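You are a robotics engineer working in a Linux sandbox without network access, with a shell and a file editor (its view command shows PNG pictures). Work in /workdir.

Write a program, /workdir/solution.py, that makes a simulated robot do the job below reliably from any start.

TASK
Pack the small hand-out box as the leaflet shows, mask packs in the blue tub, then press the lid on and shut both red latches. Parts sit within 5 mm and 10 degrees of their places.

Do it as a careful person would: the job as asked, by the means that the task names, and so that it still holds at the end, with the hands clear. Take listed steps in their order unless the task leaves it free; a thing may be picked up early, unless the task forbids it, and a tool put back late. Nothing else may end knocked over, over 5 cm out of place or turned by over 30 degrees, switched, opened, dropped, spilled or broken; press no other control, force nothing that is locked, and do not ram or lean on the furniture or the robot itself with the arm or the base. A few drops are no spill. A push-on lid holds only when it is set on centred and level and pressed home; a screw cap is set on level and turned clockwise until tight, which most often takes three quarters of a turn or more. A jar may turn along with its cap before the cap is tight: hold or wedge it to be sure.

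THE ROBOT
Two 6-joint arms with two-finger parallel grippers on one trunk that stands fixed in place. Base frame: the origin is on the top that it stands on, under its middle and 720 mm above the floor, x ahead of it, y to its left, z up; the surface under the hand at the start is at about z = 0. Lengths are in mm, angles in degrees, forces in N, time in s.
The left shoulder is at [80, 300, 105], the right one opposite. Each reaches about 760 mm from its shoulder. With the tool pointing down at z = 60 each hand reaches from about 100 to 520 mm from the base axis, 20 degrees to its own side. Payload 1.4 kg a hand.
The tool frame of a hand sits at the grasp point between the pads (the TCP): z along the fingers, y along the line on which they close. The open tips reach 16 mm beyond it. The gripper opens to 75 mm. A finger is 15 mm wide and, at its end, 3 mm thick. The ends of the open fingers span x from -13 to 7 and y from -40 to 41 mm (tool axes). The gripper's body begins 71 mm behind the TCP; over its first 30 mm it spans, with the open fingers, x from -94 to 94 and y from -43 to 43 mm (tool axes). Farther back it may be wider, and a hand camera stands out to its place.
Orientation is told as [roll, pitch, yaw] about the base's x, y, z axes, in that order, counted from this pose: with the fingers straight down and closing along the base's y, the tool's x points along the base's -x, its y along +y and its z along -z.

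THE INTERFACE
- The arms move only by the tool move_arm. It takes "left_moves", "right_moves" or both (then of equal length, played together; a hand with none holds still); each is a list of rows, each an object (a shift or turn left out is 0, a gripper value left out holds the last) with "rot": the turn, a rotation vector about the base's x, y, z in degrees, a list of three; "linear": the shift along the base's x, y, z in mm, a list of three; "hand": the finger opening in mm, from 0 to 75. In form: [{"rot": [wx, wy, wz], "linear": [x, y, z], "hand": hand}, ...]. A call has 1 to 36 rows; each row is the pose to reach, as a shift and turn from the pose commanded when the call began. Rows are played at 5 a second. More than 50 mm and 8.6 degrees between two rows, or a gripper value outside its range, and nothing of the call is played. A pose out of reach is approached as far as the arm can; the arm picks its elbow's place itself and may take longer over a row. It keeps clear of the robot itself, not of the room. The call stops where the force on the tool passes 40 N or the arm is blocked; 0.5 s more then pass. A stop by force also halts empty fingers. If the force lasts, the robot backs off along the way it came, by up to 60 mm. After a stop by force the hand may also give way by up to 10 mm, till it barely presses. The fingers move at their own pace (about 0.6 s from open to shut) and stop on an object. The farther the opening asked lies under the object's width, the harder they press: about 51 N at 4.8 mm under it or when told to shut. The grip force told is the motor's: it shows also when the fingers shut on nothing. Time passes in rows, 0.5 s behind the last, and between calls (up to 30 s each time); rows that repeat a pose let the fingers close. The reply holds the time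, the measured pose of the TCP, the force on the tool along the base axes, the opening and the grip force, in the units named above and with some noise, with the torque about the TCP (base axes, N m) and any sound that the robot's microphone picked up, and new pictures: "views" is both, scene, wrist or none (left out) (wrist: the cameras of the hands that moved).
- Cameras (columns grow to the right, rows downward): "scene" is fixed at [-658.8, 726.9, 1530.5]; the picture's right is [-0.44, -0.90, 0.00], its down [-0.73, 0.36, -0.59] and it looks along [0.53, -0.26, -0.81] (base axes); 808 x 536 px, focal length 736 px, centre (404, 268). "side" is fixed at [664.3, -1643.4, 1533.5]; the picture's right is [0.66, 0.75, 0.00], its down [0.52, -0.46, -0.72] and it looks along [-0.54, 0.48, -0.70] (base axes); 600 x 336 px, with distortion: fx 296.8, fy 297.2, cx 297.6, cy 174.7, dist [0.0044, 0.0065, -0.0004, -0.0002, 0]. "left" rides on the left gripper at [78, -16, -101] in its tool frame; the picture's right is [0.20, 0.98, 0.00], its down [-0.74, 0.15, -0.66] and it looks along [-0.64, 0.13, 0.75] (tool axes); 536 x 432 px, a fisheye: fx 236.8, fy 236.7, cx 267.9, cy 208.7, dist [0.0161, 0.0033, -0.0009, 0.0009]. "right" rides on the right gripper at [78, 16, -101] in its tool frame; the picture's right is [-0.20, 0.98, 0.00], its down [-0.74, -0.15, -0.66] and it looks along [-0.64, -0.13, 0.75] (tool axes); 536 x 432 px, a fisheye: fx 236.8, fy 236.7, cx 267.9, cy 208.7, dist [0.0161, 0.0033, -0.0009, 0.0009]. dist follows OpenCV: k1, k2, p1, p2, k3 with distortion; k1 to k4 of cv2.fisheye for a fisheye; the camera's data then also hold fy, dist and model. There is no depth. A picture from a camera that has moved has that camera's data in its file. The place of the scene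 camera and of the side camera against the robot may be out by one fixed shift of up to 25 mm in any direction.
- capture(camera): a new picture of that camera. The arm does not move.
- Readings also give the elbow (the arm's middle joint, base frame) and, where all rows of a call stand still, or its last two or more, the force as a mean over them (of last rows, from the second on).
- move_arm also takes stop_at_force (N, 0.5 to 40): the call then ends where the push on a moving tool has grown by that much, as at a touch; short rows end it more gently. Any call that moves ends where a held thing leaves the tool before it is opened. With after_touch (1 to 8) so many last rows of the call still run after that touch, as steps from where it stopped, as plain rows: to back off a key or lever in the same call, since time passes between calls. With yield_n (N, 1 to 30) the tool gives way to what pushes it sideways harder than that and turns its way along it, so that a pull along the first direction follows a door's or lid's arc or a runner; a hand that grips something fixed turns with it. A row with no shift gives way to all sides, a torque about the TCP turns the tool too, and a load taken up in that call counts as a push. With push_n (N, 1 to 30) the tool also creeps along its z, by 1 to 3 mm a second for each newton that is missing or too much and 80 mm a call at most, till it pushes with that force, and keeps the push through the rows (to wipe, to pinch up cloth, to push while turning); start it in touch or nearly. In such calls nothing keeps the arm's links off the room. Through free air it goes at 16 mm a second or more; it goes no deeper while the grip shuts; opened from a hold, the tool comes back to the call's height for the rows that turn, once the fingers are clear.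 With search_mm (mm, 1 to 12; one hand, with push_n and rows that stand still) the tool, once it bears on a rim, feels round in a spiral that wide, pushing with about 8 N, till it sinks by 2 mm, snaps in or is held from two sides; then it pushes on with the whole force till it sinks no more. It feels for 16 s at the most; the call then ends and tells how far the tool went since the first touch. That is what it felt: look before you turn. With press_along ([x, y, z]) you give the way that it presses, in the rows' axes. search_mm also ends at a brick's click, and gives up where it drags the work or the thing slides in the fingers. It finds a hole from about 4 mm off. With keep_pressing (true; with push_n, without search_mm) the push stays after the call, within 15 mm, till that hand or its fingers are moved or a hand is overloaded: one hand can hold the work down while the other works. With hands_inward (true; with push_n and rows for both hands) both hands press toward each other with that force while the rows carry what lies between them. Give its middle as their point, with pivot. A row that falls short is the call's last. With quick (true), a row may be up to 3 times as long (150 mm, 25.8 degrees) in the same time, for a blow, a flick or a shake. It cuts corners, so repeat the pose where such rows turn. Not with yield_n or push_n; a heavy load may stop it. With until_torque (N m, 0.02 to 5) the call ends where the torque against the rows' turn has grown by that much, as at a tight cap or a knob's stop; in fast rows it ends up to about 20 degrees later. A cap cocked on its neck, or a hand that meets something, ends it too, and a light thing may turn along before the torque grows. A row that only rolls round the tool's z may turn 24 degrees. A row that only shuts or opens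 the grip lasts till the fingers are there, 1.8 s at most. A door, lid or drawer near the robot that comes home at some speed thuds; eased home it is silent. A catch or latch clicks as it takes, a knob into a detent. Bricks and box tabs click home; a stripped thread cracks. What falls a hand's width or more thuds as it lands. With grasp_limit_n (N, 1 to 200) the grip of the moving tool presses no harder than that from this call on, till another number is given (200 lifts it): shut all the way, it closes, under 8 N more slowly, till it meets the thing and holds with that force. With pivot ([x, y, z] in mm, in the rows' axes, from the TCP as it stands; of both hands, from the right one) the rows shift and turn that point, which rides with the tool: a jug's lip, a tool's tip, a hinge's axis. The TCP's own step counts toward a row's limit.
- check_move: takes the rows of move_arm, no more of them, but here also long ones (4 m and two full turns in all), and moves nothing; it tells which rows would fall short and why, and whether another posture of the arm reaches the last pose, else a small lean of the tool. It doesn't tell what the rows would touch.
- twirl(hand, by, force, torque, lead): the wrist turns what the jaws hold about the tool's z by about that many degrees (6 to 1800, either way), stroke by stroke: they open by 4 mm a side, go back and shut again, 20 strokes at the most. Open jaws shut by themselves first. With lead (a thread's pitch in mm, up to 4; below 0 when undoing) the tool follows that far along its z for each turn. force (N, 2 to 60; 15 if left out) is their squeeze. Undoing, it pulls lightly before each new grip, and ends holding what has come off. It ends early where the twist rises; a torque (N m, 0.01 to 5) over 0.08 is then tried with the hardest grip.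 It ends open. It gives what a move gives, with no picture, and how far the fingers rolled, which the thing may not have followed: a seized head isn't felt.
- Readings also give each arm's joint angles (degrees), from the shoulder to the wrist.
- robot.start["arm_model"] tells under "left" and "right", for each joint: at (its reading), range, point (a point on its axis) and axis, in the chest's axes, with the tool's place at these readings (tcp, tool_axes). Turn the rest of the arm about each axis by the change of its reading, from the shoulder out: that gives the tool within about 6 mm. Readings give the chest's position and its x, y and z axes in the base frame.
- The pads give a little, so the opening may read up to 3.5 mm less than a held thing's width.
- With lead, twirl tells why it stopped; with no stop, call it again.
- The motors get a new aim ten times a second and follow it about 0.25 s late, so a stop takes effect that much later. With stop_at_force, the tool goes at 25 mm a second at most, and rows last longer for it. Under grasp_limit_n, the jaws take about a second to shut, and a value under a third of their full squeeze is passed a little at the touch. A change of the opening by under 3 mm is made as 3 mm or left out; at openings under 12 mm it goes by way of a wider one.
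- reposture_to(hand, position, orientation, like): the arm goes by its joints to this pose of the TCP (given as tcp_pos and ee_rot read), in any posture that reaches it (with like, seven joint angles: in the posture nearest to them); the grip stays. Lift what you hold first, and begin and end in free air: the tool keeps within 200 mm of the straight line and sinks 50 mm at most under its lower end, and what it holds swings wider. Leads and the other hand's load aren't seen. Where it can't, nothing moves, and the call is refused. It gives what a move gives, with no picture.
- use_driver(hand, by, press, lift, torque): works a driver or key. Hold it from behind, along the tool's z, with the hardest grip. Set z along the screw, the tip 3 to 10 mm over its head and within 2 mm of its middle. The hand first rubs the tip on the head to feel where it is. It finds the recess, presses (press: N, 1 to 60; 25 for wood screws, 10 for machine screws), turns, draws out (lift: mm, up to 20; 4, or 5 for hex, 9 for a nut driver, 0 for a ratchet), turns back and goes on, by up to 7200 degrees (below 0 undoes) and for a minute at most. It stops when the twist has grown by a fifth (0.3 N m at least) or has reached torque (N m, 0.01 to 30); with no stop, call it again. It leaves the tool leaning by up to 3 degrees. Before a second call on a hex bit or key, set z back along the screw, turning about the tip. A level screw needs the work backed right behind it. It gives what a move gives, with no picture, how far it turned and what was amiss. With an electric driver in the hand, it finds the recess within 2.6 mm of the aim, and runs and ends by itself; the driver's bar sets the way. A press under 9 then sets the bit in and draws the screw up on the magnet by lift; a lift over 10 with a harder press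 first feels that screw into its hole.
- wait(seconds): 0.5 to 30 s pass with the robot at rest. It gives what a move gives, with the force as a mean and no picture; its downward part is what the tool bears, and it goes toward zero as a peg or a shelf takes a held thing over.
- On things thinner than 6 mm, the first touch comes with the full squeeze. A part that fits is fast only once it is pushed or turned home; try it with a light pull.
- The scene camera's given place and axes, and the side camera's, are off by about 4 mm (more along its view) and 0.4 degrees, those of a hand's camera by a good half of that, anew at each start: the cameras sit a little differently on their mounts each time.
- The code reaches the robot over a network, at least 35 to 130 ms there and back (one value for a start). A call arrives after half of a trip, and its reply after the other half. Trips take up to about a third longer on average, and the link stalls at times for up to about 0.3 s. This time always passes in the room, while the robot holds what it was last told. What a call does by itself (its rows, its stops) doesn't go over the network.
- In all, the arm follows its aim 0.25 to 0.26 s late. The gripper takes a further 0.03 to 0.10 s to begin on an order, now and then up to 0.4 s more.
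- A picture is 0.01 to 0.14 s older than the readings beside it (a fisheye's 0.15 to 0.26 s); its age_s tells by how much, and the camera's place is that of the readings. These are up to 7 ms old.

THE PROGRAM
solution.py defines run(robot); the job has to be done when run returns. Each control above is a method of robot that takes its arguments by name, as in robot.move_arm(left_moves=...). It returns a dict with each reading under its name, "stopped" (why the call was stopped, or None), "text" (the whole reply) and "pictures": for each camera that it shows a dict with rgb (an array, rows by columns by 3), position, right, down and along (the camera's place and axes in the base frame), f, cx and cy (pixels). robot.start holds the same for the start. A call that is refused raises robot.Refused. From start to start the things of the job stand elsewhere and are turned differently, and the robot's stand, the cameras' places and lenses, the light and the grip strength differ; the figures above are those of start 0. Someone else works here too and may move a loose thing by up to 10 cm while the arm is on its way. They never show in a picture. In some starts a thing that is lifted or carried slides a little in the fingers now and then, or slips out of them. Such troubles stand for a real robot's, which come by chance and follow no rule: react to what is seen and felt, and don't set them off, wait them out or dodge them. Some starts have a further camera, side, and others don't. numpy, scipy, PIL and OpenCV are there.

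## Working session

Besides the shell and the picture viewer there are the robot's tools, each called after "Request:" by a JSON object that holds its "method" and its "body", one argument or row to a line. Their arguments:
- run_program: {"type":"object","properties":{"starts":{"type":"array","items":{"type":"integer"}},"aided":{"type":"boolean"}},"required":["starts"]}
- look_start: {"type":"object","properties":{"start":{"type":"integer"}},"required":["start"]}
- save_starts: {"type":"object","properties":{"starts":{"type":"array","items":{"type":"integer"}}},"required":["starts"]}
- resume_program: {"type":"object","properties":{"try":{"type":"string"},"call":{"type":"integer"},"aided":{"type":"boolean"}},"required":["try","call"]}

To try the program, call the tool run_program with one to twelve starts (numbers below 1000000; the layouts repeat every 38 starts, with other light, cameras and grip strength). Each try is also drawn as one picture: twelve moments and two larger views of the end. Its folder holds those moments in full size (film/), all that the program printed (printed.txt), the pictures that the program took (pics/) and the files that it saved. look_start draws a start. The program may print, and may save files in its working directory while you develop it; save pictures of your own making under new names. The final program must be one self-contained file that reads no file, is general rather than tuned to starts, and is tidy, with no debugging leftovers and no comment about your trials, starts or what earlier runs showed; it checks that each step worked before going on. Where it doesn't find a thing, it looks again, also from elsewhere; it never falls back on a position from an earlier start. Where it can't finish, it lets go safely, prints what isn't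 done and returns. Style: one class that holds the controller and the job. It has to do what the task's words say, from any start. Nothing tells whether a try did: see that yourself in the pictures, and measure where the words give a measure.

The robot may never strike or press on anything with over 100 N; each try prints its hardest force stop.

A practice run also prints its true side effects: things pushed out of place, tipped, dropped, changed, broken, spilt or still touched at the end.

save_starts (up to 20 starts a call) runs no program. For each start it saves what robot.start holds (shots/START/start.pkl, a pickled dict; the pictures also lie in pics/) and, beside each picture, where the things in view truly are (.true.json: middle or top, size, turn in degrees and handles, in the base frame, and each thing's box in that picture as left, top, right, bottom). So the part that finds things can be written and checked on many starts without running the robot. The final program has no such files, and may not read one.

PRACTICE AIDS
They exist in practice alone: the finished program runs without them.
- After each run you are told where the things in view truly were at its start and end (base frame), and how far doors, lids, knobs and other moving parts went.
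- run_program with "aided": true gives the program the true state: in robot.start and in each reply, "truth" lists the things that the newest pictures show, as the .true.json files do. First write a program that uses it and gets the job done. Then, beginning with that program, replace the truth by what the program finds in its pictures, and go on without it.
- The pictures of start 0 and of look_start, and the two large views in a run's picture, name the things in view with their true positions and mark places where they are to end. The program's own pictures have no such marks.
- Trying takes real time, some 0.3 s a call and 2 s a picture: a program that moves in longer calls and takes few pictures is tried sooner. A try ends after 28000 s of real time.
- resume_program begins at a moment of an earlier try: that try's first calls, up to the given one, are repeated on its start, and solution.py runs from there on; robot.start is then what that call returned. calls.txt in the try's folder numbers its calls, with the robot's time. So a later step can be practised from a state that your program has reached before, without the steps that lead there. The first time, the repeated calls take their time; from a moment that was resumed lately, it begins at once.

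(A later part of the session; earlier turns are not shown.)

```bash
cd /workdir/dev; cat shapes.py see.py
```

```text
from core import *

# ---------------------------------------------------------------- shapes

GREY, GREEN, BLUE, ORANGE, RED, DARK, LIGHT = range(7)


def rounded(l, w, r, z, n=4):
    a = np.radians(np.linspace(0, 90, n))
    q = np.c_[l - r + r * np.cos(a), w - r + r * np.sin(a)]
    q = np.vstack([q, q[::-1] * (-1, 1), -q, q[::-1] * (1, -1)])
    return np.c_[q, np.full(len(q), float(z))]


def ring(r, z):
    return rounded(r, r, r, z, 6)


def slab(x0, x1, y0, y1, z0, z1):
    return np.array([[x0, y0, z0], [x1, y1, z1]], float)


def corners(b):
    return np.array([[x, y, z] for x in b[:, 0] for y in b[:, 1] for z in b[:, 2]])


def pebble(b, r):
    """Points on a block whose edges are rounded."""
    ways = unit(np.indices((2, 2, 2)).reshape(3, -1).T[1:] * 1.0)
    return np.vstack([c + np.sign(c - b.mean(0)) * (ways - 1) * r for c in corners(b)])


# A mark is a colour, a half width, points and, for print on a side, the axes along which that side faces outward.

def outline(colour, *points, facing=None):
    """A convex body that is seen as a patch of one colour."""
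    return colour, 0.0, np.vstack(points).astype(float), facing


def line(half, *points, colour=GREY, facing=None):
    """A bright strip along a polyline."""
    return colour, half, np.vstack(points).astype(float), facing


# The lid's height on the box, a latch's hinge as told from the lid, and the latch's plate, lip and tab.
SEAT = 70.2
HINGE = pose((163, 0, -17))
LATCH = [slab(-1.5, 27.7, -35, 35, -1.5, 1.5), slab(25.2, 27.7, -33.3, 33.3, 0, 17.8), slab(24.9, 27.4, -21.6, 21.6, -11.2, 0)]
G = dict(br=13.1, ma=22.7, mb=20.2, mc=41.9, md=48.6, me=1.8, mf=14.5, wa=30.2, wb=16.7, wc=28.6, ba=9.9, bb=34.0, xa=-20.6, xb=87.2, xc=119.3, wz=28.2, rx=146.7, ry=105.0, rz=73.9, rr=13.8, pitch=34, ribz=19.8, ribz2=23.3, wl=45.7, ww=10.0, wr=4.0, wh=57.5, capr=8.7, capz=50.5, bh=65.4, tl=55.5, tw=94.5, tr=6, tbl=52.9, tbw=92.4, tz=18.0, th=41.9, mw=8.5, ml=49.6, hx=158, hz=59, px=184.5, pz=51.7, lx=190.0, lz=68.3, lw=33.8, lw2=29.6, ll=154, lwid=111, lh=6, lr=16, s1=40.8, s2=76.6, sl=121.8, sh=8.0, hl=60.5, hw=8.7, hz0=26.3, hz1=36, sw=7.6, hi=49.8, hb=8.2, hr=2.3, hr2=1, hl2=59.9, hw2=8.4, f0=2.6, f1=7.3, f2=24, fz=16.5, fk=-9)
def marks(G):
    g = type('g', (), G)
    ribs = np.arange(-2.5, 3) * g.pitch
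    latch = np.array([[x, s * y, z] for x, y, z in ((g.hx, g.lw, g.hz), (g.px, g.lw, g.pz), (g.lx, g.lw2, g.lz)) for s in (1, -1)])
    r = g.wr
    return {
    'box': [line(2.3, rounded(g.rx, g.ry, g.rr, g.rz), (g.rx, g.ry - g.rr, g.rz))] + [line(1.5, (x, -92, g.wz), (x, 92, g.wz)) for x in (g.xa, g.xb, g.xc)]
        + [line(3.5, (-12, y, g.ribz), (78, y, g.ribz)) for y in ribs] + [line(2.5, (95, y, g.ribz2), (111, y, g.ribz2)) for y in ribs]
        + [outline(RED, latch * (s, 1, 1)) for s in (1, -1)],
    'tub': [outline(DARK, rounded(g.tl, g.tw, g.tr, g.th), rounded(g.tbl, g.tbw, g.tr, 0))] + [line(4, (-40, y, g.tz), (40, y, g.tz)) for y in ribs],
    'mask': [outline(GREEN, rounded(g.ml, g.mw, 0.1, 56, 2))] + [outline(BLUE, corners(slab(-g.ma, g.ma, y, y, g.mb, g.mc)), facing=(0, 1, 0)) for y in (-9, 9)]
        + [outline(GREEN, corners(slab(-g.md, g.md, y, y, g.me, g.mf)), facing=(0, 1, 0)) for y in (-9, 9)],
    'wipes': [outline(BLUE, *[rounded(g.wl - i, g.ww - i, r - i + 0.5, z, 3) for i, z in ((r, 0), (0, r), (0, g.wh - r), (r, g.wh))])]
        + [outline(ORANGE, rounded(g.wa, g.wb, 6, y, 3)[:, [0, 2, 1]] + (0, 0, g.wc), facing=(0, 1, 0)) for y in (-10.5, 10.5)],
    'bottle': [outline(ORANGE, ring(g.capr, g.capz), ring(g.capr, g.bh))] + [line(1.8, ring(g.br, z), (g.br, 0, z), colour=ORANGE, facing=(1, 1, 0)) for z in (g.ba, g.bb)],
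    'lid': [outline(RED, pebble(slab(-g.hl, g.hl, -g.hw, g.hw, g.hz0, g.hz1), g.hr))]
        + [outline(RED, pebble(slab(s * g.hi, s * g.hl2, -g.hw2, g.hw2, g.hb, g.hz0 + 3), g.hr2)) for s in (1, -1)]
        + [outline(LIGHT, corners(slab(-g.sl, g.sl, y - g.sw, y + g.sw, g.sh, g.sh))) for y in (-g.s2, -g.s1, g.s1, g.s2)],
    'latch': [outline(RED, corners(part)) for part in LATCH],
    'fingers': [(DARK, -1.0, np.array([(5.1, -18.9, -42), (3.5, -6.3, -9), (4.3, -1.9, 16), (4.3, 1.9, 16), (3.5, 6.3, -9), (5.1, 18.9, -42)]), None)],
    }
MARKS = marks(G)
RIBS = np.arange(-2.5, 3) * 34.0
SLOTS = np.arange(-2, 3) * 34.0
SOLIDS = {
    'box': [slab(-122 + 100, -19, -97, 97, 0, 28), slab(85.7, 88.7, -97, 97, 0, 28), slab(117.8, 120.8, -97, 97, 0, 28)]
        + [slab(-20, 120, y - 3.5, y + 3.5, 0, 22) for y in RIBS] + [slab(157, 191, -35, 35, 51, 70), slab(-191, -157, -35, 35, 51, 70)],
    'tub': [slab(-56, -52, -95, 95, 0, 44), slab(52, 56, -95, 95, 0, 44), slab(-56, 56, -95, -91, 0, 44), slab(-56, 56, 91, 95, 0, 44)]
        + [slab(-53, 53, y - 4.5, y + 4.5, 0, 19) for y in RIBS],
    'mask': [slab(-50, 50, -9, 9, 0, 56)],
    'wipes': [slab(-48, 48, -10.5, 10.5, 0, 56)],
    'bottle': [slab(-12, 12, -12, 12, 0, 45), slab(-8.5, 8.5, -8.5, 8.5, 45, 66)],
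    'lid': [slab(-59, 59, -7.5, 7.5, 27, 35), slab(-59, -51, -7.5, 7.5, 8, 27), slab(51, 59, -7.5, 7.5, 8, 27)],
    'latch': LATCH,
    'fingers': [slab(0, 0, 0, 0, 0, 0)],
}
CLEAR_SOLIDS = {
    'box': [slab(-150, -141, -107, 107, 0, 75), slab(141, 150, -107, 107, 0, 75), slab(-150, 150, -107, -99, 0, 75), slab(-150, 150, 99, 107, 0, 75)],
    'lid': [slab(-153, 153, -111, 111, 0, 7)],
}
BOUNDS = {kind: np.array([np.min(SOLIDS[kind] + CLEAR_SOLIDS.get(kind, []), (0, 1)), np.max(SOLIDS[kind] + CLEAR_SOLIDS.get(kind, []), (0, 1))])
          for kind in SOLIDS}
BOUNDS['box'] = slab(-150, 150, -107, 107, 0, 75)
# A finger's sections: place along the tool, back edge, thickness.
FINGER = ((16.5, -10, 2.8), (-9, -31, 7), (-38, -65, 18), (-54, -94, 24))


def finger(width, side, part):
    """Corners of one of the three convex pieces of a finger, in tool axes."""
    return np.array([[x, side * (width / 2 + y), z] for z, back, thick in FINGER[part:part + 2]
                     for x in (7.5, back) for y in (0, thick)])
from shapes import *

# ---------------------------------------------------------------- pictures

ROWS = 304


def hull(V, eye):
    """Those of the points V that make their outline as seen from eye, in order."""
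    d = unit(V.mean(0) - eye)
    u = unit(np.cross(d, (0.31, 0.52, 0.8)))
    Q = (V - eye) @ np.column_stack([u, np.cross(d, u), d])
    order = cv2.convexHull((1000 * Q[:, :2] / np.maximum(Q[:, 2:], 1)).astype(np.float32), returnPoints=False).ravel()
    return np.r_[order, order[0]]


def spread(V, order, step):
    """Evenly spaced places along a polyline: the two ends of each one's segment and its share of it."""
    a, b = order[:-1], order[1:]
    length = norm(V[b] - V[a])
    run = np.r_[0, np.cumsum(length)]
    n = max(1, int(run[-1] / step))
    s = (np.arange(n) + 0.5) * run[-1] / n
    k = np.searchsorted(run, s) - 1
    return a[k], b[k], ((s - run[k]) / length[k])[:, None]


def sample(image, uv):
    uv = uv.astype(np.float32)
    if uv.ndim == 2:
        return sample(image, uv[:, None])[:, 0]
    return cv2.remap(image, uv[..., 0], uv[..., 1], cv2.INTER_LINEAR, borderMode=cv2.BORDER_CONSTANT)


def ramp(x, low, high):
    return np.clip((x - low) / (high - low), 0, 1)


class Shot:
    """A hand camera's picture: its lens, its colour maps and the arm's readings."""

    def __init__(self, hand, reply):
        pic = reply['pictures'][hand]
        self.hand, self.width = hand, reply[hand + '_width']
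        self.q = ik(hand, read_pose(reply, hand))
        self.focal, self.centre = np.array([pic['f'], pic['fy']]), np.array([pic['cx'], pic['cy']])
        self.dist = np.r_[np.array(pic['dist'])[::-1], 1]
        self.rgb = pic['rgb'][:ROWS]
        self.slack = np.zeros(6)
        self.T = self.tool = self.clear = self.maps = self.patches = None

    def pixels(self, Q):
        r = np.hypot(Q[..., 0], Q[..., 1]) + 1e-9
        angle = np.arctan2(r, Q[..., 2])
        bent = angle * np.polyval(self.dist, np.minimum(angle * angle, 2.5))
        return Q[..., :2] * (bent / r)[..., None] * self.focal + self.centre

    def project(self, P):
        return self.pixels((P - self.T[:3, 3]) @ self.T[:3, :3])

    def sees(self, uv):
        return sample(self.clear, uv) > 0.9

    def mask_hand(self):
        """Marks the pixels that lie in the lens's circle and not on the hand."""
        hidden = np.zeros(self.rgb.shape[:2], np.uint8)
        eye = apply(inv(self.tool), self.T[:3, 3])
        for V in [finger(self.width, s, k) for s in (1, -1) for k in range(3)] + [corners(slab(-90, 10, -48, 48, -75, -60))]:
            a, b, f = spread(V, hull(V, eye), 2.0)
            cv2.fillPoly(hidden, [self.project(apply(self.tool, V[a] + (V[b] - V[a]) * f)).astype(np.int32)], 1)
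        clear = np.zeros_like(hidden)
        cv2.circle(clear, tuple(self.centre.astype(int)), 260, 1, -1)
        clear[:2] = clear[-2:] = 0
        self.clear = (clear * (1 - cv2.dilate(hidden, np.ones((9, 9), np.uint8)))).astype(np.float32)

    def table_colours(self):
        x, y = np.meshgrid(np.arange(100, 520, 12.0), np.arange(-450, 600, 12.0))
        uv = self.project(np.c_[x.ravel(), y.ravel(), np.zeros(x.size)])
        uv = uv[self.sees(uv)]
        return sample(cv2.blur(self.rgb, (3, 3)), uv).astype(float) if len(uv) else np.zeros((0, 3))

    def develop(self, tint):
        """Contrast maps to find edges in, and maps of how much each pixel looks like each kind of thing."""
        image = cv2.GaussianBlur(self.rgb.astype(np.float32), (0, 0), 0.7) / tint.astype(np.float32)
        level = np.percentile(image.mean(2)[self.clear > 0], 75)
        R, G, B = cv2.split(image / np.float32(level))
        Y = (R + G + B) / 3
        near, wide = cv2.GaussianBlur(Y, (0, 0), 3) + 0.1, cv2.GaussianBlur(Y, (0, 0), 10) + 0.1
        self.maps = [Y / wide, (G - R - 2 * np.maximum(B - G, 0)) / near, (B - R) / near, (R - B) / near, (R - G) / near,
                     -Y / wide, 3 * Y / wide]
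        self.tones = np.dstack([R, G, B]) / near[..., None]
        u, v = (R - G) / (Y + 0.05), (G - B) / (Y + 0.05)
        blue = ramp(-u, 0.08, 0.22) * ramp(-v, 0.03, 0.13)
        self.hues = {GREEN: ramp(-u, 0.15, 0.35) * ramp(v, 0, 0.12), BLUE: blue, DARK: blue,
                     ORANGE: ramp(u, 0.25, 0.45) * ramp(v, 0.17, 0.32), RED: ramp(u, 0.35, 0.65) * ramp(-v, -0.3, -0.17)}
        lights = {GREEN: ramp(Y, 0.15, 0.3), BLUE: ramp(Y, 0.4, 0.6), DARK: ramp(-Y, -0.65, -0.45), ORANGE: ramp(Y, 0.25, 0.45), RED: 1}
        self.patches = {colour: self.hues[colour] * light for colour, light in lights.items()}

    def contrast(self, colour, uv, n, half, offsets):
        """How much each offset along n looks like the end of a patch of that colour or, with a half width, like a bright strip."""
        def at(o):
            return uv[:, None] + n[:, None] * o[..., None]

        def fall(image, o):
            return sample(image, at(o - 0.8)) - sample(image, at(o + 0.8))

        offsets, image = np.broadcast_to(offsets, (len(uv), len(offsets))), self.maps[colour]
        if half.max() > 0:
            half = np.maximum(half, 1.2)[:, None]
            return np.sqrt(np.maximum(fall(image, offsets + half), 0) * np.maximum(-fall(image, offsets - half), 0))
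        found = np.maximum(fall(image, offsets), 0)
        if colour in self.hues and colour != DARK:
            found += 0.35 * norm(fall(self.tones, offsets)) * sample(self.hues[colour], at(offsets - 2.2))
        return found


# ---------------------------------------------------------------- what is where

# An arm's errors: joint zeros, shift and tilt of its foot, the camera's mount, sag, joint gains.
ARM_SPREAD = np.array([1, 1, 1.2, 4, 3, 2.5] + [15, 10, 10, 0.7, 0.8] + [2.6, 2.6, 2.6, 0.25, 0.25, 0.25] + [0.1, 0.1, 0.35] + [0.006] * 6)
ARM_MEAN = np.array([0, 0.4, -0.6, 0, 0, 0] + [0, 0, -2, 0, -0.7] + [0, 0, 0, -0.1, -0.2, 0] + [-0.03, 0.03, 0.3]
                    + [-0.004, -0.001, 0.006, -0.002, 0.005, -0.001])
# What changes in them from one posture to the next.
ARM_DRIFT = np.array([0.06, 0.06, 0.08, 0.15, 0.15, 0.15] + [0.4, 0.4, 0.3] + [0] * 17)
MOUNT = slice(11, 17)
NA = len(ARM_SPREAD)
SLACK = np.array([0.5, 0.5, 0.5, 0.15, 0.15, 0.15])
STANDING = np.array([12, 12, 0.3, 0.15, 0.15, 8])
EDGE_NOISE = 1.3


def joint_terms(q):
    """How each of the zeros, sags and gains bears on each joint."""
    lean, fore, pitch = np.radians([q[1], q[1] + q[2] - 90, q[1] + q[2] + q[3] - 180])
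    wrist = -1.7 * np.sin(pitch)
    elbow = 4.9 * np.cos(fore - 0.24) + wrist
    sag = np.zeros((6, 3))
    sag[1, 0], sag[2, 1], sag[3, 2] = 8.5 * np.sin(lean) + elbow - 8.5, elbow - 5, wrist
    return np.hstack([np.eye(6), np.zeros((6, 11)), sag, np.diag(q - (0, 25, 73, 80, 90, 0))])


def pivoted(T, about):
    """The nudges of T for shifts and for turns about a point, as columns."""
    A = np.eye(6)
    A[:3, 3:] = np.radians(np.cross(np.eye(3), T[:3, 3] - about)).T
    return A


class Thing:
    """Something of the job. T is its pose in the base frame, or in the tool frame of its holder."""

    def __init__(self, kind, T):
        self.kind, self.T = kind, T
        self.holder = self.grip = None
        self.packed = False
        self.marks, self.solids, self.clear_solids = MARKS[kind], SOLIDS[kind], CLEAR_SOLIDS.get(kind, [])
        self.bounds = BOUNDS[kind]


class Scene:
    """One joint estimate of the arms' errors and the things' poses, fitted to edges in the pictures."""

    def __init__(self, start):
        self.errors = {hand: ARM_MEAN for hand in SIDE}
        self.mount, self.tint, self.greys = {}, {}, {hand: [] for hand in SIDE}
        for hand in SIDE:
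            pic = start['pictures'][hand]
            axes = Rotation.from_matrix(np.column_stack([pic['right'], pic['down'], pic['along']])).as_matrix()
            self.mount[hand] = inv(read_pose(start, hand)) @ pose(pic['position'], axes)
        self.things = []
        self.cov = np.diag(np.tile(ARM_SPREAD, 2) ** 2)
        for hand in SIDE:
            A = np.zeros((3, 2 * NA))
            A[:, self.columns(hand)] = self.sensitivity(hand, ik(hand, polar(hand, 0, 340, 130)), np.eye(4))[:3]
            A[:, self.columns(hand)[MOUNT]] = 0
            self.cov = np.linalg.inv(np.linalg.inv(self.cov) + A.T @ A / 5.0 ** 2)

    def columns(self, what):
        if isinstance(what, str):
            return NA * list(SIDE).index(what) + np.arange(NA)
        return 2 * NA + 6 * self.things.index(what) + np.arange(6)

    def add(self, kind, T, spread_=STANDING):
        thing = Thing(kind, T)
        self.things.append(thing)
        self.cov = np.pad(self.cov, (0, 6))
        self.doubt(thing, spread_)
        return thing

    def remove(self, thing):
        columns = self.columns(thing)
        self.cov = np.delete(np.delete(self.cov, columns, 0), columns, 1)
        self.things.remove(thing)

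    def doubt(self, what, by, anew=False):
        columns = self.columns(what)
        if anew:
            self.cov[columns] = self.cov[:, columns] = 0
        self.cov[columns, columns] += np.square(by)

    def loosen(self, things, by, about):
        """Allows that the things have moved as one, by a shift and a turn about a point."""
        A = np.zeros((len(self.cov), 6))
        for thing in things:
            A[self.columns(thing)] = pivoted(thing.T, about)
        self.cov = self.cov + (A * np.square(by)) @ A.T

    def foot(self, hand):
        e, at = self.errors[hand], pose(shoulder(hand))
        return nudge(at, np.r_[e[6:11], 0]) @ inv(at)

    def true_pose(self, hand, q):
        """Where the tool really is when its joints read q."""
        return self.foot(hand) @ fk(hand, q + joint_terms(q) @ self.errors[hand])

    def joints_for(self, hand, T):
        """What the joints read when the tool really is at T."""
        true = ik(hand, inv(self.foot(hand)) @ T)
        return true - joint_terms(true - self.errors[hand][:6]) @ self.errors[hand]

    def sensitivity(self, hand, q, mount):
        """The nudge of a frame on the tool for each of the arm's errors."""
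        terms = joint_terms(q)
        points, axes, tool = chain(hand, q + terms @ self.errors[hand])
        at, R = apply(tool, mount[:3, 3]), tool[:3, :3]
        A = np.vstack([np.radians(np.cross(axes, at - points)).T, axes.T]) @ terms
        A[:3, 6:9], A[3:5, 9:11] = np.eye(3), np.eye(2)
        A[:3, 9:11] = np.radians(np.cross(np.eye(3)[:2], at - points[0])).T
        A[:3, 11:14] = A[3:, 14:17] = R
        return A

    def aim(self, shot):
        shot.tool = nudge(self.true_pose(shot.hand, shot.q), shot.slack)
        shot.T = shot.tool @ nudge(self.mount[shot.hand], self.errors[shot.hand][MOUNT])

    def shot(self, hand, reply):
        shot = Shot(hand, reply)
        self.aim(shot)
        shot.mask_hand()
        colours = shot.table_colours()
        colours = colours[(colours.min(1) > 50) & (colours.max(1) < 250)]
        self.greys[hand].append(colours[::4] / colours[::4].mean(1, keepdims=True))
        greys = np.vstack(self.greys[hand][:12])
        shot.develop(np.median(greys, 0) if len(greys) > 30 else np.ones(3))
        return shot

    def place(self, thing, shot):
        return shot.tool @ thing.T if thing.holder else thing.T

    def hidden(self, shot, P, owner=None):
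        """Which of the points lie behind a solid thing."""
        eye, out = shot.T[:3, 3], np.zeros(len(P), bool)
        for thing in self.things:
            if thing.holder not in (None, shot.hand):
                continue
            back = inv(self.place(thing, shot))
            boxes, start = np.array(thing.solids + thing.clear_solids * (thing.kind == 'lid')), apply(back, eye)
            ray = apply(back, P) - start + 1e-6
            ends = (boxes[None] - start) / ray[:, None, None]
            enter, leave = ends.min(2).max(2), ends.max(2).min(2)
            own = owner == self.things.index(thing)
            behind = (enter < leave) & (leave > 0) & (enter < (1 - np.where(own, 12, 1) / norm(ray))[:, None])
            behind[own, len(thing.solids):] = False
            out |= behind.any(1)
        return out

    def edges(self, shot, things):
        """Points along the things' marks that the shot can show, with the direction across each mark."""
        eye, parts = shot.T[:3, 3], []
        for thing in things:
            T = self.place(thing, shot)
            local = apply(inv(T), eye)
            if thing.holder not in (None, shot.hand) or norm(local) > (800 if thing.kind == 'box' else 650):
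                continue
            for k, (colour, half, V, facing) in enumerate(thing.marks):
                if half < 0 and shot.width > 1:
                    continue
                order = np.arange(len(V)) if half else hull(V, local)
                a, b, f = spread(V, order, 3.0 if colour == ORANGE or half < 0 else 6.0)
                P = V[a] + (V[b] - V[a]) * f
                across = unit(np.cross(V[b] - V[a], P - local))
                if np.sum(across * (P - V.mean(0))) < 0:
                    across = -across
                part = np.c_[P, apply(T, P), across @ T[:3, :3].T,
                             np.tile((self.things.index(thing), colour, half, k), (len(P), 1)), a, b, f]
                parts.append(part[np.sum(unit(P * facing) * unit(local - P), 1) > 0.36] if facing else part)
        E = np.vstack(parts) if parts else np.zeros((0, 16))
        if len(E):
            E = E[shot.sees(shot.project(E[:, 3:6])) | (E[:, 11] < 0)]
        if len(E):
            E = E[~self.hidden(shot, E[:, 3:6], E[:, 9])]
        uv = shot.project(E[:, 3:6])
        step = shot.project(E[:, 3:6] + E[:, 6:9]) - uv
        return dict(local=E[:, :3], P=E[:, 3:6], across=E[:, 6:9], owner=E[:, 9].astype(int), colour=E[:, 10].astype(int),
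                    uv=uv, n=unit(step), scale=norm(step), half=E[:, 11] * norm(step), mark=E[:, 12].astype(int), abf=E[:, 13:])

    def responses(self, shot, e, offsets):
        out = np.zeros((len(e['uv']), len(offsets)), np.float32)
        for colour, strip in set(zip(e['colour'], e['half'] > 0)):
            k = (e['colour'] == colour) & ((e['half'] > 0) == strip)
            out[k] = shot.contrast(colour, e['uv'][k], e['n'][k], e['half'][k], offsets)
        return out

    def measure(self, shot, things, reach):
        """Each edge point with how far off the picture shows it (pixels) and how clearly."""
        e = self.edges(shot, things)
        offsets = np.arange(-reach, reach + 0.1, 0.5)
        found = self.responses(shot, e, offsets)
        rows, last = np.arange(len(found)), len(offsets) - 2
        k = np.clip(np.argmax(found * np.exp(-(offsets / reach) ** 2), 1), 1, last)
        for _ in range(2):
            k = np.clip(k + np.sign(found[rows, k + 1] - found[rows, k]).clip(0).astype(int) - (found[rows, k - 1] > found[rows, k]), 1, last)
        a, b, c = found[rows, k - 1], found[rows, k], found[rows, k + 1]
        e['off'] = offsets[k] + 0.5 * np.clip(0.5 * (a - c) / np.minimum(a - 2 * b + c, -1e-6), -1, 1)
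        e['clarity'] = ramp(b, 0.025, np.where(e['colour'] == GREY, 0.08, 0.16)) * (b >= np.maximum(a, c))
        e['good'] = e['clarity'] * ramp(np.abs(e['off']) / np.maximum(e['scale'], 1.2), 1.6, 0.8)
        return e

    def slopes(self, e, about):
        """Pixels that each edge point moves across its mark for a nudge about a point."""
        g = e['across'] * e['scale'][:, None]
        return np.hstack([g, np.radians(np.cross(e['P'] - about, g))])

    def jacobian(self, shot, e):
        """Pixels that each edge point moves for each unknown; the last six columns are for the shot's own slack."""
        J = np.zeros((len(e['uv']), len(self.cov) + 6))
        arm = self.columns(shot.hand)
        J[:, arm] = -self.slopes(e, shot.T[:3, 3]) @ self.sensitivity(shot.hand, shot.q, self.mount[shot.hand])
        J[:, -6:] = -self.slopes(e, shot.tool[:3, 3])
        for owner in np.unique(e['owner']):
            thing, k = self.things[owner], np.flatnonzero(e['owner'] == owner)
            slopes = self.slopes(e, self.place(thing, shot)[:3, 3])[k]
            if thing.holder:
                slopes = (slopes.reshape(-1, 3) @ shot.tool[:3, :3]).reshape(-1, 6)
                J[np.ix_(k, np.setdiff1d(np.arange(J.shape[1]), arm[MOUNT]))] = 0
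            J[np.ix_(k, self.columns(thing))] = slopes
        return J

    def shift(self, step):
        for hand in SIDE:
            self.errors[hand] = self.errors[hand] + step[self.columns(hand)]
        for thing in self.things:
            thing.T = nudge(thing.T, step[self.columns(thing)])

    def state(self):
        return dict(self.errors), list(self.things), [thing.T for thing in self.things], self.cov.copy()

    def restore(self, state):
        self.errors, self.things, self.cov = dict(state[0]), list(state[1]), state[3].copy()
        for thing, T in zip(self.things, state[2]):
            thing.T = T

    def seek(self, shot, things):
        """Searches all that is still in doubt for the best match with one picture, and goes there."""
        self.aim(shot)
        e = self.edges(shot, things)
        if len(e['uv']) < 12:
            return
        offsets = np.arange(-40, 40.1, 0.5)
        found = np.minimum(self.responses(shot, e, offsets), np.where(e['colour'] == GREY, 0.15, 0.4)[:, None])
        found = cv2.GaussianBlur(found, (0, 1), 2.5)
        found[:, [0, -1]] = 0
        L = np.linalg.cholesky(self.cov)
        U, S, V = (part[..., :8] if i < 2 else part[:8] for i, part in enumerate(np.linalg.svd(self.jacobian(shot, e)[:, :-6] @ L, False)))
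        rng, rows = np.random.default_rng(0), np.arange(len(found))
        tries = np.vstack([np.zeros(8), rng.normal(size=(5000, 8))])
        for width in 0.55 ** np.arange(1, 8):
            at = np.clip(np.round(2 * (tries @ (U * S).T - offsets[0])).astype(int), 0, len(offsets) - 1)
            best = tries[np.argsort(0.05 * np.sum(tries ** 2, 1) - found[rows, at].sum(1))[:40]]
            tries = np.vstack([best, best[rng.integers(0, 40, 1500)] + rng.normal(size=(1500, 8)) * width])
        self.shift(L @ V.T @ best[0])
        self.aim(shot)

    def fit(self, shots, things, reaches=(5, 4, 3, 3), keep=True):
        """Draws the estimate toward the pictures. With keep, what they tell is also counted as known from now on."""
        prior = np.linalg.inv(self.cov)
        n = len(prior)
        moved = np.concatenate([np.zeros(n)] + [shot.slack for shot in shots])
        for reach in reaches:
            H = np.zeros((len(moved), len(moved)))
            H[:n, :n], H[n:, n:] = prior, np.diag(np.tile(SLACK, len(shots)) ** -2)
            pull = -H @ moved
            for i, shot in enumerate(shots):
                self.aim(shot)
                e = shot.e = self.measure(shot, things, reach)
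                J, k = self.jacobian(shot, e), np.r_[:n, n + 6 * i + np.arange(6)]
                weight = e['w'] = e['clarity'] / (1 + (e['off'] / (0.45 * reach)) ** 2) ** 2 / EDGE_NOISE ** 2
                H[np.ix_(k, k)] += J.T @ (J * weight[:, None])
                pull[k] += J.T @ (weight * e['off'])
            step = np.linalg.solve(H, pull)
            moved += step
            self.shift(step)
            for i, shot in enumerate(shots):
                shot.slack = moved[n + 6 * i:n + 6 * i + 6].copy()
                self.aim(shot)
        if keep:
            self.cov = np.linalg.inv(H)[:n, :n]

    def support(self, shots, thing):
        """The share of a thing's edge points that the pictures bear out, and how many of them they could show."""
        found = [self.measure(shot, [thing], 3) for shot in shots]
        good = np.concatenate([e['good'] for e in found])
        return good.sum() / max(len(good), 1), len(good)

    def snap(self, shots, thing, axes, reaches=(8, 5, 3, 3)):
        """Draws one thing alone toward the pictures. The columns of axes are the nudges that it may take, each as large
        as is likely. Returns how much the pictures speak for the pose that it comes to."""
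        moved = np.zeros(axes.shape[1])
        for reach in reaches:
            H, pull, evidence = np.eye(len(moved)), -moved, 0
            for shot in shots:
                e = self.measure(shot, [thing], reach)
                J = self.slopes(e, self.place(thing, shot)[:3, 3])
                J = (J.reshape(-1, 3) @ (shot.tool[:3, :3] if thing.holder else np.eye(3))).reshape(-1, 6) @ axes
                weight = e['clarity'] / (1 + (e['off'] / (0.45 * reach)) ** 2) ** 2 / EDGE_NOISE ** 2
                H, pull = H + J.T @ (J * weight[:, None]), pull + J.T @ (weight * e['off'])
                evidence += np.sum((e['good'] - 0.45) * np.minimum(e['scale'], 1.5))
            step = np.linalg.solve(H, pull)
            moved, thing.T = moved + step, nudge(thing.T, axes @ step)
        return evidence - 0.5 * moved @ moved
```

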